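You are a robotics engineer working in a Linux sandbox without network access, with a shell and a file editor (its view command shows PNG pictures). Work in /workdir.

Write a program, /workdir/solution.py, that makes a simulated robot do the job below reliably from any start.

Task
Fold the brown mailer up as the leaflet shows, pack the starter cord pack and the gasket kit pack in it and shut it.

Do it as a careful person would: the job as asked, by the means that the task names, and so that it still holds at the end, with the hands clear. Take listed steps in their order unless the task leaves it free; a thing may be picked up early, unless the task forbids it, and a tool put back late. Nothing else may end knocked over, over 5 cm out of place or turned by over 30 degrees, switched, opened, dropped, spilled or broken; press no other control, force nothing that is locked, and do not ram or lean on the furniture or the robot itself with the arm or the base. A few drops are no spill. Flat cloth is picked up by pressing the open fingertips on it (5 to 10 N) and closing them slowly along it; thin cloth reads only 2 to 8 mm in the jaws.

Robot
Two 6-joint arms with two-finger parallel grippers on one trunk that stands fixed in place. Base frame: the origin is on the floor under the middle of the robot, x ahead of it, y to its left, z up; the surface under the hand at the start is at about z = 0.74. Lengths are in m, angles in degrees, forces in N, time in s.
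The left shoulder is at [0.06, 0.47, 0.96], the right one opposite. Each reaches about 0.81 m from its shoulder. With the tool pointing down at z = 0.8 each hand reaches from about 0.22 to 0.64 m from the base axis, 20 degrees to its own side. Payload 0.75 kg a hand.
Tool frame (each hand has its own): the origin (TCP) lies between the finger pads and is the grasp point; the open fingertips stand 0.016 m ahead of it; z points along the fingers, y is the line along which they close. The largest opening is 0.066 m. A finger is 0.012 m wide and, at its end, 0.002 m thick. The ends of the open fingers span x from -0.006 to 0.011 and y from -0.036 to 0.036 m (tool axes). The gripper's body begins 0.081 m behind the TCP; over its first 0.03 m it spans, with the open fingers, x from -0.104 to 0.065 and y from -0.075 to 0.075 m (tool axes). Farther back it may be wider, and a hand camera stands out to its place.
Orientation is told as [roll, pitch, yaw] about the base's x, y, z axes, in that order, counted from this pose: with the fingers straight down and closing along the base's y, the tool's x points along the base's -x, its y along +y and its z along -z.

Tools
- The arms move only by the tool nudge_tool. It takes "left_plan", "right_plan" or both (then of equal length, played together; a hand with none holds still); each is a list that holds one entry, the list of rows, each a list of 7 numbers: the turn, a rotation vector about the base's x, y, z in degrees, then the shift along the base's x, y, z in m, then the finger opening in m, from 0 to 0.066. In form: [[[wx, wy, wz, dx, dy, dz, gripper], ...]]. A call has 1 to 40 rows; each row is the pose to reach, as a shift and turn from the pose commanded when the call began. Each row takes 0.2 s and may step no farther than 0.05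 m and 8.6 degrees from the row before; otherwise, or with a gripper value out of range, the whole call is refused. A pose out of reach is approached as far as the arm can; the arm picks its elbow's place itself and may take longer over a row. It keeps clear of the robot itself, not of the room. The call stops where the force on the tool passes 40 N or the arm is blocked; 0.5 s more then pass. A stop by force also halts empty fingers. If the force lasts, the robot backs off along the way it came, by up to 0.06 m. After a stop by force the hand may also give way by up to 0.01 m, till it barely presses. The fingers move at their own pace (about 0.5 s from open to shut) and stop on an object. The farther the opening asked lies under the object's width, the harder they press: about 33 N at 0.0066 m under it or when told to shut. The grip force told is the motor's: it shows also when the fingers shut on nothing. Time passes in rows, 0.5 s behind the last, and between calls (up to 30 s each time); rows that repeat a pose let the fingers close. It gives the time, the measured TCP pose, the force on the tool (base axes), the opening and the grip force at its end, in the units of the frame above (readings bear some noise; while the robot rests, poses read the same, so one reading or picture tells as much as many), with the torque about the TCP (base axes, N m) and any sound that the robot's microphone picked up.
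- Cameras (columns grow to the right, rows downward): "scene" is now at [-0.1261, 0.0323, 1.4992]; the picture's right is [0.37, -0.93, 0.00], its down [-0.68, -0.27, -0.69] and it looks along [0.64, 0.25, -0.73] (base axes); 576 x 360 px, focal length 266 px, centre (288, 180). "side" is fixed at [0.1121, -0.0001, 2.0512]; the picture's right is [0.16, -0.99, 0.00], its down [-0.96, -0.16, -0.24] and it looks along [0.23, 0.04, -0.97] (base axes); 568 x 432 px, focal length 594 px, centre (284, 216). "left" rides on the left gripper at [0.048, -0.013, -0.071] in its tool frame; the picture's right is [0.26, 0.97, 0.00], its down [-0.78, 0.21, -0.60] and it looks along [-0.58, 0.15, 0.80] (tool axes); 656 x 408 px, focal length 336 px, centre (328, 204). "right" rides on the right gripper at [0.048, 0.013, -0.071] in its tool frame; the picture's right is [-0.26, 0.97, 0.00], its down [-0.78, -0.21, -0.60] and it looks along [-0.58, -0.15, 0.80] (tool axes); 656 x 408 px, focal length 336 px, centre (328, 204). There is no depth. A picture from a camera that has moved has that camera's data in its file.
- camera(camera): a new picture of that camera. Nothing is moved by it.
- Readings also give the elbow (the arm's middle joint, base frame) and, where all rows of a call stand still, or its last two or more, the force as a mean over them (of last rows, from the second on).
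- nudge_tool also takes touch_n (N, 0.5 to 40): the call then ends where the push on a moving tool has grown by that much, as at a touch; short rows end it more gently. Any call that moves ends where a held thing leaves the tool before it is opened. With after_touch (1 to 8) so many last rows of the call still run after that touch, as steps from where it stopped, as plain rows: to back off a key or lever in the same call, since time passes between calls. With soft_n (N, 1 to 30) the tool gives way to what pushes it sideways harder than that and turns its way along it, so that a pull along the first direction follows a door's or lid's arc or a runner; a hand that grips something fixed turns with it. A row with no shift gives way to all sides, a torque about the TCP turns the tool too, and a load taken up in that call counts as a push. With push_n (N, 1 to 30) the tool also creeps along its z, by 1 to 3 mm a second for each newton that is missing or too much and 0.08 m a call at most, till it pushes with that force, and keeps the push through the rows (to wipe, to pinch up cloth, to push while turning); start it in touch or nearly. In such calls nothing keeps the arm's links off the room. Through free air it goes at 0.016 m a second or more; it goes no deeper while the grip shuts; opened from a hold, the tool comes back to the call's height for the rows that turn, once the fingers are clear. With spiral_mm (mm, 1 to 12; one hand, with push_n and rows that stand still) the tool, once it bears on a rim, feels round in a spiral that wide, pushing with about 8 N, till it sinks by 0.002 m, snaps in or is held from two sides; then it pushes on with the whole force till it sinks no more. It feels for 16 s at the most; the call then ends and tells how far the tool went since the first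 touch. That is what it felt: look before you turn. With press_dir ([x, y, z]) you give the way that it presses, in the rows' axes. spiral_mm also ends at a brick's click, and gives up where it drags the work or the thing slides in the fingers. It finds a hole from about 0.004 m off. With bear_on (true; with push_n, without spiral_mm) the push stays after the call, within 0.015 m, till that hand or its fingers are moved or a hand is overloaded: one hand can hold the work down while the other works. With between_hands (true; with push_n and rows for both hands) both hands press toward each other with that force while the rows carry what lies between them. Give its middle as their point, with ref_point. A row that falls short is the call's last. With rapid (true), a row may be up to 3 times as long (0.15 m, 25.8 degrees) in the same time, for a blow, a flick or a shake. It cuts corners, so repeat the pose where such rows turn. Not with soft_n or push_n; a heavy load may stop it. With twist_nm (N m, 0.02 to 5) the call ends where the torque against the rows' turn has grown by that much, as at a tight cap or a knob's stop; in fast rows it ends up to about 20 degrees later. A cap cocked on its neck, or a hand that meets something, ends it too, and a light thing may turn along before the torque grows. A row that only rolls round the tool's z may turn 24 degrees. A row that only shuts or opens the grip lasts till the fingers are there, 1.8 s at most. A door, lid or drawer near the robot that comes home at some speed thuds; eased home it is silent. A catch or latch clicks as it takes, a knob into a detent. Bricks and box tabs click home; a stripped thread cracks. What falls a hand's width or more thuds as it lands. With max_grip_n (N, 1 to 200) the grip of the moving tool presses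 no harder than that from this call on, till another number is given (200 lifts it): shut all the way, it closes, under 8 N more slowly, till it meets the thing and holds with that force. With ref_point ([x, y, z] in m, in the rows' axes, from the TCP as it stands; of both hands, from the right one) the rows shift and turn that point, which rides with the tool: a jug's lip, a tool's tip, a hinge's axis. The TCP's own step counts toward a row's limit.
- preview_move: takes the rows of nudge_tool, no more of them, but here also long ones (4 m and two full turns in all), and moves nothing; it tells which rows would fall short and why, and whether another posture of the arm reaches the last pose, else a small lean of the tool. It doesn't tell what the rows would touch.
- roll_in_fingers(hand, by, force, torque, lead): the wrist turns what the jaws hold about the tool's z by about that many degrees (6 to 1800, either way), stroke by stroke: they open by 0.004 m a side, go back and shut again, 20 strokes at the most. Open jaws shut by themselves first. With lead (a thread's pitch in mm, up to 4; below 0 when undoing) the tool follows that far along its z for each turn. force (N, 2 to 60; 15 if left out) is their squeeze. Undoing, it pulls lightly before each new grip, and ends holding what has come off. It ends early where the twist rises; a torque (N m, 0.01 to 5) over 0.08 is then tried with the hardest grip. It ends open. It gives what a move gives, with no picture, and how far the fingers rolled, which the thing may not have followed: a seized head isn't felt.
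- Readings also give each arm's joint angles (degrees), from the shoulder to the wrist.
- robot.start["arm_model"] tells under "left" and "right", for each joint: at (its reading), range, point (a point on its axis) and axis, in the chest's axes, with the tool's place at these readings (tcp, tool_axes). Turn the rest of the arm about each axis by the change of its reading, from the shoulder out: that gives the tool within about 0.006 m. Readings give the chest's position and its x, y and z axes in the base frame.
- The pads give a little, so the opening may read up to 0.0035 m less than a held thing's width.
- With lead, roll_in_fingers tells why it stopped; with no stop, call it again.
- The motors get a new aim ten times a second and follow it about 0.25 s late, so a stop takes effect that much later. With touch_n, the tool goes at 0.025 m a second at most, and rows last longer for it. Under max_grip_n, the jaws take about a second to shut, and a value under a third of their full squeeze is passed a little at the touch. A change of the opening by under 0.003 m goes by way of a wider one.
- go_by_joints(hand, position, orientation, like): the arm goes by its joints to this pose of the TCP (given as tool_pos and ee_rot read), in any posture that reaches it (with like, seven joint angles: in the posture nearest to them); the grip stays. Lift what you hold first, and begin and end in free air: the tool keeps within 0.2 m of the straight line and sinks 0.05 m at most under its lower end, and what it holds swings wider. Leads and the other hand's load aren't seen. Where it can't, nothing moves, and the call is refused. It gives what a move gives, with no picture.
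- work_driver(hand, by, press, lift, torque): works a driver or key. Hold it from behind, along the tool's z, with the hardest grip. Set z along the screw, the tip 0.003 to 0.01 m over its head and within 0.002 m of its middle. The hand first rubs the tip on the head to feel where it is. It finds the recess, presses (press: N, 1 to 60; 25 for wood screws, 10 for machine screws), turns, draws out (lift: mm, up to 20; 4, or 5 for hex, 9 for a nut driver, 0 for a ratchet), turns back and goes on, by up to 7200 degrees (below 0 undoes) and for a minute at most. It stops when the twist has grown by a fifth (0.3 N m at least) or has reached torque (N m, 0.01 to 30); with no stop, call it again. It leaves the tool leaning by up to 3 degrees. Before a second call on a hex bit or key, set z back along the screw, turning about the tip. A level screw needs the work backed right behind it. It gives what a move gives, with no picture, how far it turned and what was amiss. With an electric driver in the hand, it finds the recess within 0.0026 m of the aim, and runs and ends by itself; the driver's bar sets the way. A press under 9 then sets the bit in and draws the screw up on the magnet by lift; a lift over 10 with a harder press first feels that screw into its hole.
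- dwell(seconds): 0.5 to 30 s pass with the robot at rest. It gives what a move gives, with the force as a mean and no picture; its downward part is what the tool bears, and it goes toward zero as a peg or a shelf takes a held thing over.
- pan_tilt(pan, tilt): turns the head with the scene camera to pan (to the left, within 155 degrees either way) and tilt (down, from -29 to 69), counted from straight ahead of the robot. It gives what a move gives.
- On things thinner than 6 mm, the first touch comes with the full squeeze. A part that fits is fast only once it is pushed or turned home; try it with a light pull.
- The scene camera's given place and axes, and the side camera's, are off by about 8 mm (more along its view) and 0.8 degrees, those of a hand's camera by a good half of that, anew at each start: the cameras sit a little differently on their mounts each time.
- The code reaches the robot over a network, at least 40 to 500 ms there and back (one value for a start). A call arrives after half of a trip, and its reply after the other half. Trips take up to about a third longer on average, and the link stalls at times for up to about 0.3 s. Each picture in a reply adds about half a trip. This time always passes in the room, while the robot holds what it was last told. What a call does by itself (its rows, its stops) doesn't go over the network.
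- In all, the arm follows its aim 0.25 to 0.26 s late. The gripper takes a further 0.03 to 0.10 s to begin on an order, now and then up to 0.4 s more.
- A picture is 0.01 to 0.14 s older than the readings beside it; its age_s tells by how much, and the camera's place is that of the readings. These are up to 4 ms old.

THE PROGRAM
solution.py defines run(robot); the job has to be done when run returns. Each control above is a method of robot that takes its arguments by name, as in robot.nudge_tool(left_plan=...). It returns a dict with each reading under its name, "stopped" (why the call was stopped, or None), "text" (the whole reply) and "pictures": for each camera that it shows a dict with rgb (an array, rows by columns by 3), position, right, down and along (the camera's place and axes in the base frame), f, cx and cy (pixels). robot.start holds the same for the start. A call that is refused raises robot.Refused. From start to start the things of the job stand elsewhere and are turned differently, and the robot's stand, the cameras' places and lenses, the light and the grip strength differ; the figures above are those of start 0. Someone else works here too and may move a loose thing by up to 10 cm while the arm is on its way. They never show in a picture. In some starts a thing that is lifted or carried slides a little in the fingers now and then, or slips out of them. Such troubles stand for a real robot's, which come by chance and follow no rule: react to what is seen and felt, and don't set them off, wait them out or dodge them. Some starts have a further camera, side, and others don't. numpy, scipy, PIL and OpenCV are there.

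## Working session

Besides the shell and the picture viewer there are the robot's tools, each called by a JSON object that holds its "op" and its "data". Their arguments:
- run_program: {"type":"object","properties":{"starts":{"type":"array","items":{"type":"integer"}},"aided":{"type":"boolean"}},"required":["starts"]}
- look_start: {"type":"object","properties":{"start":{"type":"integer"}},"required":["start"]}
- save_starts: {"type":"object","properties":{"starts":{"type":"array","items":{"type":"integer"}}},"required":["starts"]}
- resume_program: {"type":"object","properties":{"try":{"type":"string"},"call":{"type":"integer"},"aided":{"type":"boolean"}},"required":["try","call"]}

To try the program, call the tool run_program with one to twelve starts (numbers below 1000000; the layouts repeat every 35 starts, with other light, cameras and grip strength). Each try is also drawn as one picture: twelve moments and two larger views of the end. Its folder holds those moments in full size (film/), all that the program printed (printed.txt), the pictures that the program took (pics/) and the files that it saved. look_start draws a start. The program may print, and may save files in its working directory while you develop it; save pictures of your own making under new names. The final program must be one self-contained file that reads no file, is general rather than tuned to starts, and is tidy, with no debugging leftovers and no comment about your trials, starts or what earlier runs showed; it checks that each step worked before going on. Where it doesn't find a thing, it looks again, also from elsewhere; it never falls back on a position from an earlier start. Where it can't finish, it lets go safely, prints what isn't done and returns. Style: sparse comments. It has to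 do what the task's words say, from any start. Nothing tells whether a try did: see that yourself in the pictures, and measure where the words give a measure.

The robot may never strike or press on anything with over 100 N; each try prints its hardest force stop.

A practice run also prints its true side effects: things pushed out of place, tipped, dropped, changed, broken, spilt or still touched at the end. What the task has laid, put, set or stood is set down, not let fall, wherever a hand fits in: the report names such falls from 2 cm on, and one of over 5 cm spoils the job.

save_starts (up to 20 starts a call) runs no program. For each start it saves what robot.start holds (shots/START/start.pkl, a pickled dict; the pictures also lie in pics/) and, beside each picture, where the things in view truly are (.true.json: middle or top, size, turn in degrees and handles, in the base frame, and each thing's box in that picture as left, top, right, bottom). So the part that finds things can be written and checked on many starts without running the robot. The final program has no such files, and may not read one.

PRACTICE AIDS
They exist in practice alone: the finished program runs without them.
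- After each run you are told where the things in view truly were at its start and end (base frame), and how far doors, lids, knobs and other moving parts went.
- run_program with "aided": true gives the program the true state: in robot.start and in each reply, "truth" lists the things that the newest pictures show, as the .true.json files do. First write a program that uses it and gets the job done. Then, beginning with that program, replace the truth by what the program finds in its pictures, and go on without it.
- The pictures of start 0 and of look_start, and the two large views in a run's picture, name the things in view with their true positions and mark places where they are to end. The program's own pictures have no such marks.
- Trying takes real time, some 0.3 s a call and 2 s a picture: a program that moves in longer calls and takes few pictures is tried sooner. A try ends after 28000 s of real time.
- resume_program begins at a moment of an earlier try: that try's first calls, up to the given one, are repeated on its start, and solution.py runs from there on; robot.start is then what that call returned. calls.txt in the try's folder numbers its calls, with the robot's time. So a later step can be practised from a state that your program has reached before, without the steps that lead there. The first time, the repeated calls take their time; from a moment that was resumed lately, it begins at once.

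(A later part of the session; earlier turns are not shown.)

```bash
cd /workdir/dev; cat job.py
```

```text
from contextlib import suppress
from functools import partial

NAME = {1: "left", -1: "right"}
SIDE = {1: "L", -1: "R"}
FLAP = {s: tuple(k + SIDE[s] for k in ("outer", "top", "inner")) for s in SIDE}
WALL = {1: "back", -1: "front"}
HOME = np.array([0.395, 0.0, 0.0])
# heading, tilt and roll of the hand, the camera's distance and the wrist's branch, for the calibration pictures
SIGHTS = [(-25, 20, -40, 0.26, 0), (0, 25, 80, 0.27, 0), (105, 30, 110, 0.3, 0), (55, 10, -30, 0.24, 0), (-5, 70, -130, 0.3, 0),
          (75, 50, -160, 0.3, 1), (-35, 55, -90, 0.26, 1), (-20, 70, -170, 0.3, 1)]
LOOKOUTS = REST + np.array([[0] * 6, [-18, 0, 0, 0, 0, 0], [0, -14, 4, 0, 12, 0]])
GRASP = pose([0, 0, 0], rot("y", 10) @ DOWN) @ pose([-0.003, 0, -0.0145], np.eye(3))


def cos(a):
    return np.cos(np.radians(a))


def sin(a):
    return np.sin(np.radians(a))


def leaning(way, tilt, camera):
    """Fingers tilted along this way and closing in that plane, with the hand's camera to the given side."""
    d = unit([way[0], way[1], 0])
    R = tool(d * sin(tilt) - UP * cos(tilt), -d * cos(tilt) - UP * sin(tilt))
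    return R if R[:, 0] @ camera > 0 else R @ rot("z", 180)


def tip_at(p, R, gap=0.0, finger=0):
    return pose(np.asarray(p) - R @ [0.0033, finger * (gap / 2 + 0.001), 0.0156], R)


def back_off(T, d):
    return shift(T, -d * T[:3, 2])


def ear_of(e, s):
    return WALL[e][0] + "ear" + SIDE[s]


class Bench:
    """What is known of the mailer and the packs, and the hands' moves among them."""

    def __init__(self, rig):
        self.rig, self.arms = rig, {s: rig.arms[h] for s, h in NAME.items()}
        self.B, self.angles, self.views = None, dict.fromkeys(HINGES, 0.0), []
        self.packs, self.holding, self.carried, self.locked = {}, {}, None, set()

    def point(self, x, y, z):
        return apply(self.B, np.array([x, y, z - 1.5]) / 1000)

    def way(self, x, y):
        return self.B[:3, :3] @ unit([x, y, 0])

    def on(self, panel, x, y, z=0, **angles):
        return apply(self.B @ fold({**self.angles, **angles})[panel], np.array([x, y, z]) / 1000)

    def tip(self, s, finger=0):
        return apply(self.arms[s].at, [0.0033, finger * (self.arms[s].gap / 2 + 0.001), 0.0156])

    def near(self, goal, far, turn):
        off = place(self.B) - goal
        return np.hypot(*off[:2]) < far and abs(off[2]) < turn

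    def go(self, s, poses, grip=None, **options):
        if self.rig.move(**{NAME[s]: poses}, grip=None if grip is None else {NAME[s]: grip}, **options):
            raise Failed(f"the {NAME[s]} hand was stopped")

    def both(self, poses, grip=None, **options):
        if self.rig.move(**{h: poses(s) for s, h in NAME.items()}, grip=None if grip is None else dict.fromkeys(HANDS, grip), **options):
            raise Failed("the hands were stopped")

    def fly(self, s, T, grip=None, load=None, flip=False):
        """Takes a hand through free air to a pose or a posture."""
        arm, other = self.arms[s], self.arms[-s]
        self.let_go(s)
        centres, radii = spheres(other, other.q, other.grip)
        balls = np.vstack([np.column_stack([centres[0], radii])] + [[*apply(P, [x, 0, -0.015]), 0.034] for k, P in self.packs.items() if k != self.carried for x in (-0.025, 0.025)])
        room = Room({} if self.B is None else placed(self.B, self.angles), balls)
        if T.ndim == 2 and not arm.reaches(T, flip):
            raise Failed(f"the {arm.name} hand can't reach {np.round(T[:3, 3], 2)}")
        way = room.route(arm, arm.joints_for(T, flip) if T.ndim == 2 else T, max(arm.grip, grip or 0), load)
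        if min(q[4] * np.sign(arm.q[4]) for q in way + [arm.q]) < 15:
            for q in way:
                self.rig.jump(arm.name, q)
            way = way[-1:]
        self.go(s, [arm.true(q) for q in way], grip, by_joints=True, step=0.045, turn=8)

    def observe(self, *creases, thorough=False):
        """Measures the mailer anew; the given creases may have gone anywhere."""
        scene, *views = self.rig.look("scene", *(h for s, h in NAME.items() if s not in self.holding))
        fit = follow(views + [scene] * (self.rig.scene is not None), self.B, self.angles, creases, thorough)
        if fit.share < 0.6:
            raise Failed("the mailer doesn't look as expected")
        self.B, self.angles, self.views = fit.B, fit.angles, fit.views
        if self.rig.scene is None and register(scene, placed(self.B, self.angles), 4) is not None:
            self.rig.scene = scene.pose
            self.views.append(self.rig.locate(scene))

    def spot(self, s, anywhere=False):
        """Measures a pack anew in the newest views; tells whether it was seen."""
        guess, far = (flat(0.42, 0.25 * s, 0, TABLE + 0.01), 0.32) if anywhere else (self.packs[s], 0.13)
        P = find_pack(self.views, s, guess, placed(self.B, self.angles), far)
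        if P is not None:
            self.packs[s] = P
        return P is not None

    def search(self, s):
        for posture in LOOKOUTS:
            self.rest(1, -1, posture=posture)
            self.observe()
            if s in self.packs and self.spot(s) or self.spot(s, anywhere=True):
                return
        raise Failed("a pack is nowhere in sight")

    def confirm(self):
        """Makes sure, just before a touch, that the mailer is still where it was."""
        before = place(self.B)
        self.observe()
        if not self.near(before, 0.008, 3):
            raise Failed("the mailer has been moved")

    def review(self, *creases, thorough=False):
        """Looks at the mailer with the free hands out of the way, then if need be with both, then from elsewhere."""
        for again, posture in enumerate((REST, *LOOKOUTS)):
            self.rest(*(s for s in NAME if again or s not in self.holding), posture=posture)
            try:
                return self.observe(*creases, thorough=thorough or again > 0)
            except Failed:
                continue
        raise Failed("the mailer can't be made out")

    def let_go(self, s):
        if s in self.holding:
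            T = self.holding.pop(s)
            self.go(s, [shift(T, 0.006 * UP), back_off(T, 0.09)], step=0.02)

    def rest(self, *sides, posture=REST):
        for s in sides:
            if np.abs(self.arms[s].q - posture).max() > 4 or self.arms[s].grip < OPEN:
                self.fly(s, posture)
                self.go(s, self.arms[s].aim, OPEN)

    def hold(self, s, p, R):
        """Pins the mailer to the table with the shut fingers."""
        T = tip_at(p, R)
        self.fly(s, shift(T, 0.04 * UP), 0)
        self.confirm()
        self.go(s, shift(T, 0.01 * UP), step=0.015)
        self.go(s, [T, self.arms[s].pressing(T, -14 * UP)], step=0.005, hold=1)
        self.holding[s] = T

    def eased(self, s, p, R):
        """R, rolled as far as the wrist needs with the hand's camera toward the lid."""
        roll = (self.arms[s].joints_for(tip_at(p, R))[5] - 90) % 360 - 270
        return R @ rot("z", -s * max(0, -163 - roll))

    def survey(self):
        """Finds the flat mailer, and calibrates arms and cameras on it."""
        rig = self.rig
        self.rest(1, -1)
        rig.head(0, 34)
        B = flat(0.36, 0.08, 0)
        views = rig.look("scene", *HANDS)
        for chosen in (views[:1], views[1:]):
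            move, score = seek(chosen, "card", placed(B, {}), B[:3, 3], 0.24, 66, 0.016)
            if score > 0.3:
                break
        else:
            raise Failed("no flat mailer in sight")
        self.B, views = move @ B, views[1:]
        for s, arm in self.arms.items():
            x, y, z = self.point(50, 0, 0)
            for heading, tilt, roll, far, flip in SIGHTS:
                R = rot("z", s * (heading - 90)) @ rot("y", -tilt) @ DOWN @ rot("z", s * roll)
                T = pose([x, s * max(s * y + 0.04, -0.1), z] - R @ apply(arm.mount, far * unit([0, -0.25, 1])), R)
                if arm.reaches(T, flip):
                    self.fly(s, T, flip=flip)
                    views += rig.look(arm.name)
            self.rest(s)
            arm.mount = find_mount(arm.name, [v for v in views if v.camera == arm.name], arm.gap)[1]
        for swing in (12, 0):
            fits = [(v, register(rig.locate(v), placed(self.B, {}), swing)) for v in views]
            sights = [(v.camera, v.postures[v.camera][0], inv(v.pose) @ self.B, info) for v, info in fits if info is not None]
            if min(sum(h == sight[0] for sight in sights) for h in HANDS) < 4:
                raise Failed("too few clear views of the mailer")
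            blank, misses = calibrate(rig.arms, sights, place(self.B))
            self.B = flat(*blank)
        self.st(1, f"calibrated {len(sights)}/{len(views)} {np.median(misses):.1f} {misses.max():.1f}")
        for arm in self.arms.values():
            arm.aim = arm.at


class Job(Bench):
    def lift(self, s, edge, d, length, camera, force):
        """Raises a flat flap: a fingertip pushes on its edge and carries it up by friction."""
        arm, R = self.arms[s], leaning(d, 8, camera)
        f = -np.sign(R[:, 1] @ d)

        def T(p, push=0, down=0):
            return arm.pressing(tip_at(p, R, OPEN, f), push * d - down * UP)

        edge = np.r_[edge[:2], TABLE + 0.0003]
        out = edge - 0.008 * d
        self.fly(s, T(out + 0.05 * UP), OPEN)
        self.go(s, T(out + 0.008 * UP), step=0.015)
        self.go(s, [T(out), T(out, 0, 3), T(edge, 3, 3.5), T(edge, force + 1, 4)], step=0.004)
        self.st(s, "pushed", f)
        p = self.tip(s, f)
        arc = [T(p + length * ((1 - cos(t)) * d + sin(t) * UP), force * cos(t) + 0.5 * sin(t), 5 * sin(t) - 0.5 * cos(t)) for t in range(0, 56, 4)]
        self.go(s, [T(p, force, 1)] + arc, step=0.004)
        self.st(s, "lifted", f)
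        self.go(s, [shift(arm.at, 0.02 * UP - 0.015 * d), shift(arm.at, 0.03 * UP - 0.04 * d)], step=0.015)

    def drag(self, goal):
        """Slides the flat mailer to the goal under a fingertip of each hand."""
        start = place(self.B)
        end = goal + [0, 0, 5 * np.clip((goal[2] - start[2]) / 20, -1, 1)]

        def touch(s, spot, f, z):
            R = rot("z", f[2] - (start[2] + goal[2]) / 2) @ leaning([0.5, -s], 18, [-1, 0, 0])
            return tip_at(apply(flat(*f), np.array([spot[0], spot[1] * s, z - 1.5]) / 1000), R)

        def margin(s, spot):
            poses = np.array([touch(s, spot, f, 0) for f in (start, end)])
            wrists = np.linalg.norm(poses[:, :3, 3] - HAND * poses[:, :3, 2] - shoulder(NAME[s]), axis=1)
            return min(poses[:, 0, 3].min() - 0.29, 0.54 - poses[:, 0, 3].max(), 0.58 - wrists.max(), wrists.min() - 0.25, 0)

        def T(s, f, z, force=0):
            return self.arms[s].pressing(touch(s, spots[s], f, z), -force * UP)

        choices = [(10, 85), (10, 135), (10, 200), (40, 135), (40, 205), (85, 85), (85, 125), (140, 75), (180, 110), (-30, 205)]
        spots = {s: max(choices, key=partial(margin, s)) for s in NAME}
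        self.rest(1, -1)
        for s in NAME:
            self.fly(s, T(s, start, 50), 0)
        self.confirm()
        self.both(lambda s: T(s, start, 15))
        self.both(lambda s: [T(s, start, 3), T(s, start, 3, 5)], step=0.005)
        self.both(lambda s: [T(s, start + (end - start) * t, 3, 5) for t in np.linspace(0, 1, 7)[1:]], step=0.01, turn=5)
        self.both(lambda s: [T(s, end, 3), T(s, end, 60)])
        self.B = flat(*goal)

    def wall(self, e, s, goal):
        """Raises the back (e = 1) or front wall by the ear on side s, and brings the mailer to the goal on the way."""
        wall, ear, arm = WALL[e], ear_of(e, s), self.arms[s]

        def handle(B, t, bend=None):
            R = tool([-e * sin(38), -s * cos(38), 0], [0, 0, e * s])
            bend = np.interp(t, [0, 30, 60, 90, 120, 150], [50, 38, 22, 0, -18, -27]) if bend is None else bend
            return B @ fold({wall: t, ear: bend})[ear] @ pose(np.array([96 * e, 129 * s, 0]) / 1000, R)

        def under(y, z):
            return tip_at(self.point(88 * e, y * s, z), H[:3, :3], OPEN, -e * s)

        def at(t):
            return flat(*(start + (goal - start) * np.clip((t - first - 20) / max(120 - first, 20), 0, 1)))

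        first = self.angles[wall] if self.angles[wall] > 15 else 0
        if first:
            H = handle(self.B, first, max(self.angles[ear], np.interp(first, [15, 60], [35, -10])))
            self.fly(s, back_off(H, 0.06), 0.05)
            self.confirm()
            self.go(s, H, step=0.015)
        else:
            if -s not in self.holding:
                self.hold(-s, self.point(30 * e, -35 * s, 3), leaning(self.way(0.2 + 0.1 * e, s), 20 + 5 * e, self.way(-1, 0)))
                self.observe()
            if self.angles[ear] < 14:
                self.lift(s, self.point(82 * e, 141.5 * s, 0), self.way(0, -s), 0.0515, self.way(-1, 0), 7)
                self.angles[ear] = 23
                self.observe(ear)
                if self.angles[ear] < 8:
                    raise Failed("the ear stayed flat")
            H = handle(self.B, 0)
            self.fly(s, under(170, 50), OPEN)
            self.go(s, [under(155, 7), under(132, 6), shift(H, e * s * H[:3, 1] * 0.031)], step=0.01)
        start = place(self.B)
        self.go(s, [H], [0], step=0.006, hold=3)
        self.st(s, "gripped")
        if arm.gap < 0.001:
            raise Failed("the fingers missed the ear")
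        self.rest(-s)
        self.go(s, [handle(at(t), t) for t in np.arange(152, first, -8)[::-1]], step=0.01, turn=6)
        self.st(s, wall)
        self.rig.wait(10)
        self.go(s, [handle(at(180), t) for t in np.linspace(152, 108, 6)[1:]], step=0.01, turn=6)
        self.st(s, "return")
        H = handle(at(180), 108)
        self.go(s, H, 0.04, hold=2)
        self.go(s, back_off(H, 0.06))
        self.st(s, "off")
        self.B = at(180)
        self.angles.update({wall: 86, ear: 0, ear_of(e, -s): -9})

    def slide(self, s, goal):
        """Slides the mailer to the goal by its front wall."""
        grip = fold(self.angles)["front"] @ pose(np.array([-108, 35 * s, 0]) / 1000, tool([1, 0, 0], [0, 0, s]))
        self.rest(-s)
        self.fly(s, back_off(self.B @ grip, 0.05), 0.04)
        self.confirm()
        self.go(s, self.B @ grip, step=0.015)
        self.go(s, self.B @ grip, 0, hold=3)
        self.st(s, "gripped")
        self.B = flat(*goal)
        self.go(s, self.B @ grip, step=0.012, turn=5)
        self.go(s, self.B @ grip, 0.03, hold=2)
        self.go(s, back_off(self.B @ grip, 0.05))
        self.st(s, "slid")

    def hold_inside(self, s):
        if s not in self.holding:
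            self.rest(-s)
            self.hold(s, self.point(-15, 25 * s, 3), leaning(self.way(0, -s), 24, self.way(1, 0)))
            self.observe()

    def ear(self, e, s):
        """Sweeps an ear in, far past square so that it stays."""
        name = ear_of(e, s)
        headings = [22, 20, 18, 20, 24] if e > 0 else [-3, 0, -3, -14, -24]

        def T(t):
            a, tilt = (np.interp(t, [-20, 45, 100, 140, 172], v) for v in (headings, [45, 47, 50, 50, 49]))
            return tip_at(self.on(name, 70 * e, 134 * s, -5, **{name: t}), leaning(self.way(sin(a), -s * cos(a)), tilt, self.way(1, 0)))

        self.hold_inside(-s)
        first = self.angles[name] - 22
        self.fly(s, shift(T(first), 0.06 * self.way(0, s) + 0.05 * UP), 0)
        self.go(s, [shift(T(first), 0.025 * self.way(0, s)), T(first)], step=0.015)
        self.go(s, [T(t) for t in np.linspace(first, 155, 19)[1:]], step=0.008)
        self.st(s, name)
        self.rig.wait(6)
        self.go(s, [T(t) for t in np.linspace(155, 65, 8)[1:]], step=0.012)
        self.go(s, shift(T(65), 0.05 * self.way(0, s) + 0.04 * UP))
        self.st(s, "off")
        self.angles.update({name: 89, WALL[e]: min(self.angles[WALL[e]], 79)})

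    def straighten(self, e, s):
        """Pulls a wall upright by its ear."""
        wall, ear = WALL[e], ear_of(e, s)
        R = rot(self.way(0, -1), 20 + 8 * e) @ leaning(self.way(0, -s), 10, self.way(1, 0))

        def T(t):
            p = self.on(ear, 98 * e, 120 * s, **{wall: t, ear: 90})
            return tip_at(p, self.eased(s, p, rot(self.way(0, -e), t - 85) @ R))

        self.hold_inside(-s)
        first = self.angles[wall]
        self.fly(s, back_off(T(first), 0.05), 0.03)
        self.go(s, T(first), step=0.015)
        self.go(s, T(first), 0, hold=3)
        self.st(s, "gripped")
        self.go(s, [T(t) for t in np.linspace(first, 96, 6)[1:]], hold=2)
        self.st(s, "pulled")
        self.go(s, T(96), 0.03, hold=2)
        self.go(s, back_off(T(96), 0.05))
        self.st(s, "off")
        self.angles[wall] = 86

    def on_flap(self, s, angles, depth, tilt=24, gap=0.0, force=0, off=0):
        """The pose and opening with which the leading finger bears on a side flap, its tip that far from the free edge."""
        d, lean = self.way(0, -s), max(sum(angles), 89)
        along, across = sin(lean) * UP - cos(lean) * d, sin(lean) * d + cos(lean) * UP
        p = self.on(FLAP[s][2], -12, 223.4 * s, -3.5, **dict(zip(FLAP[s], angles))) - depth * along - off * across
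        p[2] = max(p[2], TABLE + 0.004)
        R = self.eased(s, p, rot(self.way(0, -1), np.interp(sum(angles), [150, 220], [0, 16])) @ leaning(d, tilt, self.way(1, 0)))
        if gap is None:
            gap = min(OPEN, ((p - self.point(0, 94.7 * s, 0)) @ d - 0.001) / cos(tilt))
        return self.arms[s].pressing(tip_at(p, R, gap, np.sign(R[:, 1] @ d)), force * across), gap

    def flap(self, s):
        return np.array([self.angles[k] for k in FLAP[s]])

    def side(self, s):
        """Stands an outer wall up and rolls its inner wall over the ears."""
        T = partial(self.on_flap, s)

        def begin(depth, gap=0.0):
            first = T(self.flap(s), depth, gap=gap, off=0.018)[0]
            self.fly(s, shift(first, 0.03 * UP), gap)
            self.go(s, first, step=0.015)
            return self.flap(s)

        def through(steps, **options):
            self.go(s, *zip(*steps), step=0.007, **options)
            self.st(s, "through", s)

        def expect(*angles):
            self.angles.update(zip(FLAP[s], angles))

        self.hold_inside(-s)
        if self.flap(s).sum() < 11:
            self.lift(s, self.point(0, 223.4 * s, 0), self.way(0, -s), 0.064, self.way(1, 0), 5.5)
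            expect(0, 2, 14)
            self.observe(FLAP[s][0])
            if self.flap(s).sum() < 10:
                raise Failed("the side stayed flat")
        if self.flap(s)[0] < 35:
            now = begin(0.012)
            through(T(np.maximum(now, a), 0.012) for a in [now, (5, 5, 22), (16, 8, 22), (30, 10, 23), (45, 11, 24), (60, 12, 26), (75, 13, 27), (90, 13, 28)])
            through([T((70, 8, 22), 0.012), T((50, 3, 16), 0.012), T((45, 3, 16), 0.012, off=0.02)])
            expect(42, 3, 16)
            self.review(FLAP[s][0])
        if self.flap(s)[1] < 30:
            # the upper of the two close creases yields only to a push right next to them
            now = begin(0.048)
            up, over = np.array([90, now[1] + 5, now[2] + 6]), np.array([90, 72, now[2] + 6])
            through([T(a, 0.048) for a in np.linspace(now, up, 5)] + [T(a, 0.048, force=7) for a in np.linspace(up, over, 7)[1:]], hold=5)
            back = np.array([52, 35, now[2]])
            through([T(a, 0.048) for a in np.linspace(over, back, 4)[1:]] + [T(back, 0.048, off=0.025)])
            expect(48, 21, now[2])
            self.review(FLAP[s][0])
        now = begin(0.014, OPEN)
        up = np.array([90, now[1] + 10, now[2] + 4])
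        through(T(a, 0.014, gap=OPEN) for a in np.linspace(now, up, 5))
        rolls = np.linspace(up[1] + up[2], max(143, up[1] + up[2]), 7)[1:]
        tops = np.minimum(np.interp(rolls, [60, 110, 143], [42, 82, 93]), rolls - up[2])
        steps = [T((90, t, r - t), np.interp(r, [80, 143], [0.014, 0.01]), np.interp(r, [80, 100, 143], [24, 22, 8]), OPEN if r < 80 else None) for r, t in zip(rolls, tops)]
        poses, gaps = zip(*steps, (self.astride_side(s, 3, 18, 0.032), 0.032), (self.astride_side(s, -3, 11, 0.026), 0.026))
        self.rig.clicks = 0
        self.rig.move(**{NAME[s]: poses}, grip={NAME[s]: gaps}, step=0.006, hold=2)
        self.st(s, "down", -s)
        self.pinch(s)

    def astride_side(self, s, tilt, z, gap=0.01):
        p, d = self.point(-10, 94.5 * s, z), self.way(0, -s)
        R = self.eased(s, p, rot(self.way(0, -1), 16) @ leaning(d, tilt, self.way(1, 0)))
        return tip_at(p, R, gap, -np.sign(R[:, 1] @ d))

    def pinch(self, s):
        """Squeezes the double wall, rocking it so that the tabs ride over the base, and pushes them into their slots."""
        h, rig, T = NAME[s], self.rig, partial(self.astride_side, s)
        z = (self.tip(s, -s)[2] - TABLE) * 1000
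        if z > 36:
            raise Failed("the side didn't roll over")
        for _ in range(3):
            rig.move(**{h: [T(-3, z, 0.022), T(0, z, 0.016), T(4, z), T(0, z)]}, grip={h: 0}, step=0.003, turn=1.5, hold=1, max_grip_n=200)
            self.st(s, "squeezed", -s)
            rig.move(**{h: T(0, z - 1)}, grip={h: 0}, hold=5, max_grip_n=8)
            rig.move(**{h: T(0, z - 13)}, step=0.004, hold=5)
            self.st(s, "pushed", -s)
            if rig.clicks >= 2:
                self.locked.add(s)
                self.angles.update({**dict(zip(FLAP[s], (90, 80, 99))), ear_of(1, s): 90, ear_of(-1, s): 90})
                break
        self.go(s, T(0, z), 0.035, hold=3, max_grip_n=200)
        self.go(s, back_off(T(0, z), 0.08))
        self.st(s, "off", -s)

    def pick(self, s):
        """Grips the pack of side s, and gives its pose."""

        def facing():
            return min((self.packs[s] @ flat(0, 0, a, 0) for a in (0, 180)), key=lambda P: abs(self.arms[s].joints_for(P @ GRASP)[5] + 20))

        for _ in range(3):
            P = facing()
            self.fly(s, shift(P @ GRASP, 0.05 * UP), OPEN)
            self.observe()
            if not self.spot(s):
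                raise Failed("the pack isn't where it was")
            if apart(P, facing())[0] < 0.01:
                break
        P = facing()
        self.go(s, [shift(P @ GRASP, 0.03 * UP), P @ GRASP], step=0.012)
        self.go(s, P @ GRASP, 0, hold=3)
        self.st(s, "gripped")
        if abs(self.arms[s].gap - PACKS[s][1]) > 0.007:
            raise Failed("the fingers missed the pack")
        self.carried = s
        return P

    def set_down(self, s, P, rise, grasp=GRASP):
        self.go(s, P @ grasp, step=0.012, hold=1)
        self.st(s, "down")
        self.go(s, P @ grasp, PACKS[s][1] + 0.007, hold=2)
        self.packs[s], self.carried = P, None
        self.go(s, shift(P @ grasp, rise * UP), step=0.02)

    def put_back(self, s):
        arm, above = self.arms[s], shift(self.packs[s] @ GRASP, 0.09 * UP)
        if np.hypot(*(arm.at - above)[:2, 3]) > 0.02:
            self.go(s, shift(arm.aim, max(0, above[2, 3] - arm.aim[2, 3]) * UP))
            self.fly(s, above, load=0.055)
        self.set_down(s, self.packs[s], 0.06)

    def park(self, s, x, y):
        """Moves a pack out of the way, just clear of the table."""
        P = self.pick(s)
        goal = flat(x, y, 180, P[2, 3])
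        self.go(s, shift(P @ GRASP, 0.014 * UP), step=0.01)
        self.go(s, shift(goal @ GRASP, 0.014 * UP), by_joints=True)
        self.set_down(s, goal, 0.05)

    def pack(self, s):
        """Puts the pack of side s into that side of the mailer."""
        P = self.pick(s)
        self.go(s, shift(P @ GRASP, 0.09 * UP))
        spot = flat(0.0065 - 0.0015 * s, 0.031 * s, 180, PACKS[s][2] / 2 + 0.002)
        for _ in range(3):
            before = place(self.B)
            self.fly(s, shift(self.B @ spot @ GRASP, 0.085 * UP), load=0.055)
            self.observe()
            if self.near(before, 0.005, 3):
                break
        arm = self.arms[s]
        P, share, _ = fit_pack(self.views, s, arm.at @ inv(GRASP), placed(self.B, self.angles), HELD)
        slid, turned = apart(P, arm.at @ inv(GRASP))
        self.st(s, f"held {share:.2f} {slid:.4f} {turned:.1f}")
        if arm.gap < 0.04 or share < 0.6 or slid > 0.014 or turned > 12:
            raise Failed("the pack has slipped")
        grasp = inv(P) @ arm.at
        self.go(s, shift(self.B @ spot @ grasp, 0.075 * UP))
        self.set_down(s, self.B @ spot, 0.08, grasp)

    def crease_tuck(self, s=1):
        """Bends the tuck flap over by a twist of the wrist, bearing down so that the mailer stays put."""

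        def T(t):
            R = tool([-cos(60), -s * sin(60), 0], [0, 0, s])
            return self.B @ fold({**self.angles, "lid": -0.1 * t, "tuck": t})["tuck"] @ pose(np.array([266, 52 * s, 0]) / 1000, R)

        self.fly(s, back_off(T(0), 0.06), 0.045)
        self.confirm()
        self.go(s, T(0), step=0.015)
        self.go(s, T(0), 0, hold=3)
        self.st(s, "gripped")
        self.go(s, [self.arms[s].pressing(T(t), -6 * UP) for t in np.linspace(0, 108, 15)[1:]])
        self.st(s, "twisted")
        self.rig.wait(4)
        self.go(s, [T(t) for t in np.linspace(108, 60, 5)[1:]])
        self.go(s, T(60), 0.03, hold=2)
        self.go(s, back_off(T(60), 0.06))
        self.st(s, "off")
        self.angles["tuck"] = 58

    def by_wing(self, s, lid, wing, yaw, push=0, down=0):
        gap = 0.002 + 0.02 * np.tan(np.radians(max(wing - yaw, 0)))
        p = self.on("wing" + SIDE[s], 178, 118 * s, -2.2, lid=lid, **{"wing" + SIDE[s]: wing})
        d = self.way(sin(yaw), -s * cos(yaw))
        R = tool(d * sin(72) - UP * cos(72), np.cross(UP, d))
        T = tip_at(p, R, gap, s)
        return self.arms[s].pressing(T, push * self.way(0, -s) - down * UP) if push or down else T

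    def astride(self, lid, tuck=None, off=0):
        """The left hand's pose and opening with one fingertip on the lid and the other on the tuck flap, or level ahead of it."""
        P = self.on("lid", 193.3, 15, -1.5, lid=lid)
        Q = P - OPEN * self.way(1, 0) if tuck is None else self.on("tuck", 265.3, 15, -1.5, lid=lid, tuck=tuck)
        y = unit(P - Q)
        R = tool(np.cross(y, self.way(0, -1)) * cos(22) + self.way(0, -1) * sin(22), y)
        return back_off(pose((P + Q) / 2 - R @ [-0.0015, 0, 0.0156], R), off), min(OPEN, np.linalg.norm(P - Q))

    def wings(self):
        """Leads both wings down into the mailer; the right hand keeps its hold."""
        T, lid, first = self.by_wing, self.angles["lid"], {s: self.angles["wing" + SIDE[s]] for s in NAME}

        def folding(s, t):
            wing = first[s] + (82 - first[s]) * t
            return T(s, lid * (1 - t), wing, wing)

        for s in NAME:
            self.fly(s, back_off(folding(s, 0), 0.05), 0.04, flip=True)
        self.confirm()
        self.both(lambda s: folding(s, 0), step=0.015)
        self.both(lambda s: folding(s, 0), 0, hold=3)
        self.st(1, "gripped"), self.st(-1, "gripped")
        self.both(lambda s: [folding(s, t) for t in np.linspace(0, 1, 9)[1:]])
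        self.both(lambda s: [T(s, 0, 88, 82, 3), T(s, 0, 94, 82, 6)], step=0.003, hold=2, max_grip_n=10)
        self.st(1, "pushed"), self.st(-1, "pushed")
        self.both(lambda s: [T(s, t, 94, 82, 6, 2) for t in np.linspace(0, 44, 13)[1:]], step=0.005, hold=1)
        self.both(lambda s: T(s, 44, 87, 82.5 - 4.5 * s, 0, 2), step=0.004, hold=2)
        self.st(1, "eased"), self.st(-1, "eased")
        self.leave_wing(1, 78)
        self.B = self.B @ flat(0.004, 0, 0, 0)
        self.angles.update(back=89, lid=38, wingL=87, wingR=87)
        self.observe("lid")
        if not 28 < self.angles["lid"] < 50:
            raise Failed("the wings didn't go in")

    def leave_wing(self, s, yaw):
        T = self.by_wing(s, 44, 87, yaw)
        self.go(s, T, 0.026, hold=3, max_grip_n=200)
        self.go(s, shift(T, -0.05 * self.way(sin(yaw), -s * cos(yaw))), step=0.015)
        self.st(s, "left wing")

    def shut(self):
        """Leads the wings and then the tuck flap into the mailer, and presses the lid home."""

        def through(*steps):
            self.go(1, *zip(*[self.astride(*x) for x in steps]), step=0.005, turn=4, hold=1)
            self.st(1, f"astride{steps[-1]}")

        held = self.angles["lid"] < 30
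        if held:
            self.wings()
        lid, tuck = self.angles["lid"], self.angles["tuck"]
        if lid < 66:
            self.fly(1, self.astride(lid, tuck, 0.04)[0], OPEN)
            self.confirm()
            through((lid, tuck, 0.008), (lid, tuck + 4))
            if held:
                self.leave_wing(-1, 87)
                self.rest(-1)
            turning = [(min(lid + more, 52), max(tuck, t)) for more, t in ((4, 70), (8, 80), (10, 92), (12, 103))]
            through(*turning, (60, 103), (66, 103), (70, 101))
        else:
            self.fly(1, self.astride(lid, off=0.04)[0], OPEN)
            self.confirm()
        through((max(lid, 72),))
        through(*[(t,) for t in (80, 88, 94, 98) if t > lid])
        self.rig.wait(10)
        through((88,), (75,))
        self.go(1, shift(self.arms[1].aim, 0.05 * UP))
        self.B = self.B @ flat(-0.002, 0, 0, 0)
        self.angles.update(back=89.5, lid=92, tuck=86, wingL=89, wingR=89)
```

```bash
cd /workdir/dev; cat main.py; cat track.py
```

```text
class Packer(Job):
    """The job's steps, each tried till the pictures show it done."""

    m = 1

    def until(self, done, action, *creases, ready=None, tries=4, needed=True):
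        """Repeats an action, looking at the given creases after each try, till it has had its effect."""
        for _ in range(tries):
            if done():
                return
            if ready:
                ready()
            try:
                action()
                mishap = False
            except Failed as trouble:
                print("Trying again:", trouble)
                self.withdraw()
                mishap = True
            self.review(*creases, thorough=mishap)
            for s in self.packs if self.angles["lid"] < 20 else ():
                self.spot(s)
        if needed and not done():
            raise Failed("several tries had no effect")

    def withdraw(self):
        """Sets down what is carried, and takes the working hands off the mailer."""
        if self.carried and self.arms[self.carried].gap > 0.04:
            with suppress(Failed):
                self.put_back(self.carried)
        self.carried = None
        for s, arm in self.arms.items():
            if s not in self.holding and np.abs(arm.q - REST).max() > 4:
                with suppress(Failed):
                    self.rig.move(**{arm.name: arm.aim}, grip={arm.name: min(OPEN, arm.gap + 0.025)}, hold=2, max_grip_n=200)
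                    self.rig.move(**{arm.name: back_off(arm.aim, 0.05)})

    def find_packs(self):
        for s in NAME:
            self.search(s)

    def clear_table(self):
        reach = max(apply(F, SLABS[k].corners)[:, 1].max() for k, F in placed(self.B, self.angles).items())
        x, y, _ = place(self.packs[1])
        self.until(lambda: self.packs[1][1, 3] > 0.37, lambda: self.park(1, np.clip(x, 0.33, 0.48), max(0.4, reach + 0.075)))
        y = min(-0.295, self.packs[-1][1, 3])
        self.until(lambda: self.packs[-1][1, 3] < (-0.285 if self.packs[-1][0, 3] > 0.51 else -0.36), lambda: self.park(-1, 0.525, y))

    def raise_wall(self, e):
        if e < 0:
            self.m = 1 if place(self.B)[2] > 0 else -1
        m = self.m
        aslant = np.array([0.335, 0.02 * m, 35 * m])

        def ready():
            self.clear_table()
            if e < 0:
                self.until(lambda: self.near(aslant, 0.015, 6) or self.angles["front"] > 15, lambda: self.drag(aslant))
            else:
                self.until(lambda: self.near(aslant, 0.035, 14) or self.angles["back"] > 15, lambda: self.slide(-m, aslant + [0.005, 0, 0]))

        goal = aslant + [0.005, 0, 0] if e < 0 else np.array([0.4, -0.01 * m, 9 * m])
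        self.until(lambda: self.angles[WALL[e]] > 75, lambda: self.wall(e, e * m, goal), WALL[e], ear_of(e, e * m), ready=ready, tries=7)

    def centre(self):
        self.until(lambda: self.near(HOME, 0.018, 5), lambda: self.slide(-1 if self.B[1, 3] < -0.03 or self.B[1, 3] < 0.03 and self.m > 0 else 1, HOME))

    def make_room(self):
        self.clear_table()
        self.centre()

    def ears(self):
        for s in (-1, 1):
            for e in (1, -1):
                self.until(lambda: self.angles[ear_of(e, s)] > 78, lambda: self.ear(e, s), ear_of(e, s), WALL[e], ready=self.make_room)

    def square(self):
        for e in (-1, 1):
            self.until(lambda: self.angles[WALL[e]] > 84, lambda: self.straighten(e, 1), WALL[e], ready=self.make_room, tries=2, needed=False)

    def roll(self, s):
        self.until(lambda: s in self.locked and self.flap(s)[0] > 82 and self.flap(s).sum() > 250, lambda: self.side(s), FLAP[s][0], ready=self.make_room, tries=5)

    def packed(self, s):
        """Whether the pack lies in the mailer, clear of where the wings and the tuck flap go."""
        x, y, _ = apply(inv(self.B) @ self.packs[s], SLABS[s].corners).T
        return -0.049 < x.min() and x.max() < 0.062 and np.abs(y).max() < 0.078

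    def put_in(self, s):
        def ready():
            self.centre()
            self.search(s)

        self.until(lambda: self.packed(s) and self.spot(s), lambda: self.pack(s), ready=ready, tries=5)

    def crease(self):
        self.until(lambda: self.angles["tuck"] > 45, self.crease_tuck, "tuck", ready=self.centre)

    def close(self):
        self.until(lambda: self.angles["lid"] > 87, self.shut, "lid", ready=lambda: self.angles["lid"] > 20 or self.centre())

    def steps(self):
        return [("find the mailer", self.survey), ("find the packs", self.find_packs),
                ("raise the front wall", lambda: self.raise_wall(-1)), ("raise the back wall", lambda: self.raise_wall(1)),
                ("fold the ears in", self.ears), ("square the walls", self.square),
                ("roll the left side", lambda: self.roll(1)), ("roll the right side", lambda: self.roll(-1)),
                ("pack the starter cord", lambda: self.put_in(1)), ("pack the gasket kit", lambda: self.put_in(-1)),
                ("crease the tuck flap", self.crease), ("shut the lid", self.close)]


def run(robot):
    packer = Packer(Rig(robot))
    steps = packer.steps()
    try:
        while steps:
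            steps[0][1]()
            steps.pop(0)
        print("The mailer is folded, packed and shut.")
    except (Failed, robot.Refused) as trouble:
        print(f"Stopped: {trouble}. Not done: {', '.join(name for name, _ in steps)}.")
        with suppress(Failed, robot.Refused):
            packer.withdraw()
            packer.rest(1, -1)


HINGES = [k for k in PANELS if k != "base"]
DOUBT, INNER, NOISE, BIAS = 0.7, 0.4, 1.5, 0.45
SLACK = {True: [0.002] * 3 + [0.0006] * 3, False: [0.0008] * 3 + [0.0006] * 3}
LYING = (1e-4, 1e-4, 0.3, 0.02, 0.02, 1e-5)
HELD = (0.01, 0.15, 0.02, 0.01, 0.0005, 0.01)
SWINGS = {"front": (0, 100, 4), "back": (0, 100, 1.3), "lid": (-12, 94, 1.7), "tuck": (0, 110, 5), "fear": (-25, 110, 5), "bear": (-25, 110, 5), "wing": (0, 95, 5)}
ROLLS = [(o, t, r - t) for o in range(0, 91, 9) for r in range(0, min(40 + 2 * o, 181), 12) for t in [np.interp(r, [0, 20, 60, 130, 180], [0, 3, 36, 68, 80])]]


def lineage(k):
    return [k] + lineage(PANELS[k][0]) if k else []


MOVED_BY = np.array([[h in lineage(k) for h in HINGES] for k in PANELS])


def measure(view, frames, tolerance, every=1):
    """The mailer's visible edge points, and how far off (pixels) and how clearly the picture shows each."""
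    X, N, owners, inner = view.outline(frames, every=every)
    if len(X) < 5:
        return None
    reach = view.reach(tolerance, np.median(X, 0))
    off, height, gain = view.edges(view.sharp["card"], X, N, reach)
    clarity = np.clip(height / 0.125 - 0.6, 0, 1) * ~inner
    rise, height, _ = view.edges(-view.grey ** 2, X, N, reach)
    off = np.where((height > 2500) & (np.abs(rise - off) < 2), (off + rise) / 2, off)
    step, height, _ = view.edges(view.shade, X, N, reach, ~inner)
    shaded = np.clip(height / 0.1 - np.where(inner, 0.6, 1), 0, 1) * (clarity < 0.5)
    return X, N, owners, inner, np.where(shaded > clarity, step, off), np.maximum(clarity, shaded), gain, reach


class Fit:
    """A guess at the mailer's place and crease angles, held against some views."""

    def __init__(self, views, B, angles):
        self.views, self.B, self.angles = views, B, angles

    def rated(self, tolerance=0.002, every=1):
        found, due = np.zeros((2, len(PANELS)))
        for view in self.views:
            if seen := measure(view, placed(self.B, self.angles), tolerance, every):
                _, _, owners, _, off, clarity, gain, reach = seen
                w = np.minimum(gain * 0.0015, 1)
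                found += np.bincount(owners, w * clarity * np.exp(-(off / reach) ** 2), len(PANELS))
                due += np.bincount(owners, w, len(PANELS))
        self.share, self.merit = found.sum() / (due.sum() + 10), (found - BIAS * due).sum()
        misfits = [k.replace("inner", "outer") for k, f, d in zip(PANELS, found, due) if f < 0.5 * d - 3]
        self.suspects = [k for k in dict.fromkeys(misfits) if k.rstrip("LR") in (*SWINGS, "outer")]
        return self

    def refined(self, doubt, tolerances=(0.008, 0.008, 0.005, 0.003, 0.002), without=()):
        """Lays the edges on those in the pictures; doubt gives the degrees by which creases may be off."""
        views, n = [copy.copy(v) for v in self.views], 3 + len(HINGES)
        x = start = np.r_[place(self.B), [self.angles[k] for k in HINGES], np.zeros(6 * len(views))]
        spread = np.r_[0.01, 0.01, 4, [doubt.get(k, DOUBT) for k in HINGES], np.concatenate([SLACK[v.camera in SIGN] for v in views])]
        for tolerance in tolerances:
            frames, rows = placed(flat(*x[:3]), dict(zip(HINGES, x[3:]))), [np.zeros((0, len(x) + 2))]
            axes = np.array([UP] + [frames[k][:3, :3] @ PANELS[k][2] for k in HINGES])
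            pivots = np.array([frames["base"][:3, 3]] + [apply(frames[k], PANELS[k][1]) for k in HINGES])
            trusted = ~MOVED_BY[:, [k in without for k in HINGES]].any(1)
            for i, view in enumerate(views):
                view.pose = view.home @ inv(twist(x[n + 6 * i:][:6]))
                if seen := measure(view, frames, tolerance):
                    X, N, owners, inner, off, clarity, gain, reach = seen
                    g, W = N * gain[:, None], inv(view.pose)
                    J = np.zeros((len(X), len(x)))
                    J[:, :2] = g[:, :2]
                    J[:, 2:n] = np.radians(np.einsum("phc,pc->ph", np.cross(axes, X[:, None] - pivots), g))
                    J[:, 3:n] *= MOVED_BY[owners]
                    J[:, n + 6 * i:][:, :6] = np.hstack([np.cross(apply(W, X), g @ W[:3, :3].T), g @ W[:3, :3].T])
                    w = np.sqrt(clarity * trusted[owners] * np.minimum(gain * 0.0015, 1) * np.where(inner, INNER, 1)) * NOISE / reach
                    rows.append(w[:, None] * np.column_stack([J, off, np.full(len(X), 0.3 * reach)]))
            A = np.vstack(rows)
            x = x + solve(A[:, :-2], A[:, -2], A[:, -1] + 1e-9, spread ** -2.0, start - x)
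        return Fit(views, flat(*x[:3]), dict(zip(HINGES, x[3:]))).rated()

    def found_anew(self, creases, far):
        """Searches the table for the mailer, by the panels that these creases don't move."""
        frames = {k: F for k, F in placed(self.B, self.angles).items() if not set(lineage(k)) & set(creases)}
        fit = self
        for far, turn, step in ((far, 48, 0.012), (0.018, 6, 0.006)):
            frames = {k: F for k, F in placed(fit.B, self.angles).items() if k in frames}
            fit = Fit(self.views, seek(self.views, "card", frames, fit.B[:3, 3], far, turn, step)[0] @ fit.B, self.angles)
        return fit.refined({}, (0.014, 0.014, 0.008, 0.005, 0.003), creases)

    def swung(self, crease):
        """Tries the crease (a side flap's three together) through its whole swing."""
        kind, side = crease.rstrip("LR"), crease[-1]
        if kind == "outer":
            guesses, tolerance = [{k + side: a for k, a in zip(("outer", "top", "inner"), roll)} for roll in ROLLS], 0.005
        else:
            guesses, tolerance = [{crease: a} for a in np.arange(*SWINGS[kind])], 0.003
        fit = best(*(Fit(self.views, self.B, {**self.angles, **g}).rated(tolerance, 2) for g in guesses))
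        return fit.refined(dict.fromkeys(guesses[0], 4), (tolerance, tolerance, 0.002))


def best(*fits):
    return max(fits, key=lambda fit: fit.merit)


def follow(views, B, angles, creases=(), thorough=False):
    """The best fit to the views, from this expectation; the given creases, and if thorough all that misfit, may stand anywhere."""
    loose = [k for k in HINGES if k in creases or k[:3] in ("top", "inn") and "outer" + k[-1] in creases]
    doubt, guess = dict.fromkeys(loose, 4), Fit(views, B, angles)

    def polished(fit):
        for k in [*creases, *(fit.suspects if thorough else ())]:
            other = fit.swung(k)
            fit = other if other.merit > fit.merit + (3 if k in creases else 6) else fit
        return best(fit, fit.refined(doubt, (0.004, 0.002)))

    near = polished(best(guess.refined(doubt), guess.refined({}, without=loose)))
    if near.share > 0.76:
        return near
    far = polished(guess.found_anew(loose, 0.25 if thorough else 0.14))
    return far if far.share > 0.64 and far.merit > near.merit + 10 else near


def fit_pack(views, s, P, others, spread):
    """Lays a pack's outline on its colour; gives its pose, the share of the outline that shows, and that outline's length in points."""
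    start = P
    for tolerance in (0.008, 0.008, 0.004, 0.002, 0.002):
        rows, W, due = [np.zeros((0, 9))], inv(P), 1e-6
        for view in views:
            X, N, owners, _ = view.outline({s: P, **others})
            X, N = X[owners == 0], N[owners == 0]
            reach = view.reach(tolerance, P[:3, 3])
            off, height, gain = view.edges(view.sharp[s], X, N, reach)
            g, w = N @ W[:3, :3].T * gain[:, None], np.minimum(gain * 0.001, 1)
            clarity = w * np.clip(height / 0.12 - 0.6, 0, 1)
            J = np.column_stack([np.cross(apply(W, X), g), g, off, np.full(len(X), 0.3 * reach)]) * NOISE / reach
            rows.append(np.column_stack([J * np.sqrt(clarity)[:, None], clarity * np.exp(-(off / reach) ** 2)]))
            due += w.sum()
        A = np.vstack(rows)
        P = P @ twist(solve(A[:, :6], A[:, 6], A[:, 7] + 1e-9, np.array(spread) ** -2.0, untwist(W @ start)))
    return P, A[:, 8].sum() / due, due


def find_pack(views, s, guess, others, far):
    """The pose of a pack that lies flat within this distance of the guess, or None."""

    def fit(P):
        inside = SLABS["base"].outside(apply(inv(others["base"]), P[:3, 3])) < 0
        return fit_pack(views, s, flat(*place(P), TABLE + PACKS[s][2] / 2 + THICK * inside), others, LYING)

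    P, share, due = fit(guess)
    if share < 0.7 or due < 15:
        for far, turn, step in ((far, 90, 0.012), (0.015, 20, 0.004)):
            guess = seek(views, s, {s: guess}, guess[:3, 3], far, turn, step)[0] @ guess
        P, share, due = max((P, share, due), fit(guess), key=lambda found: (found[1] - BIAS) * found[2])
    return P if (share - 0.55) * due > 4 else None
```

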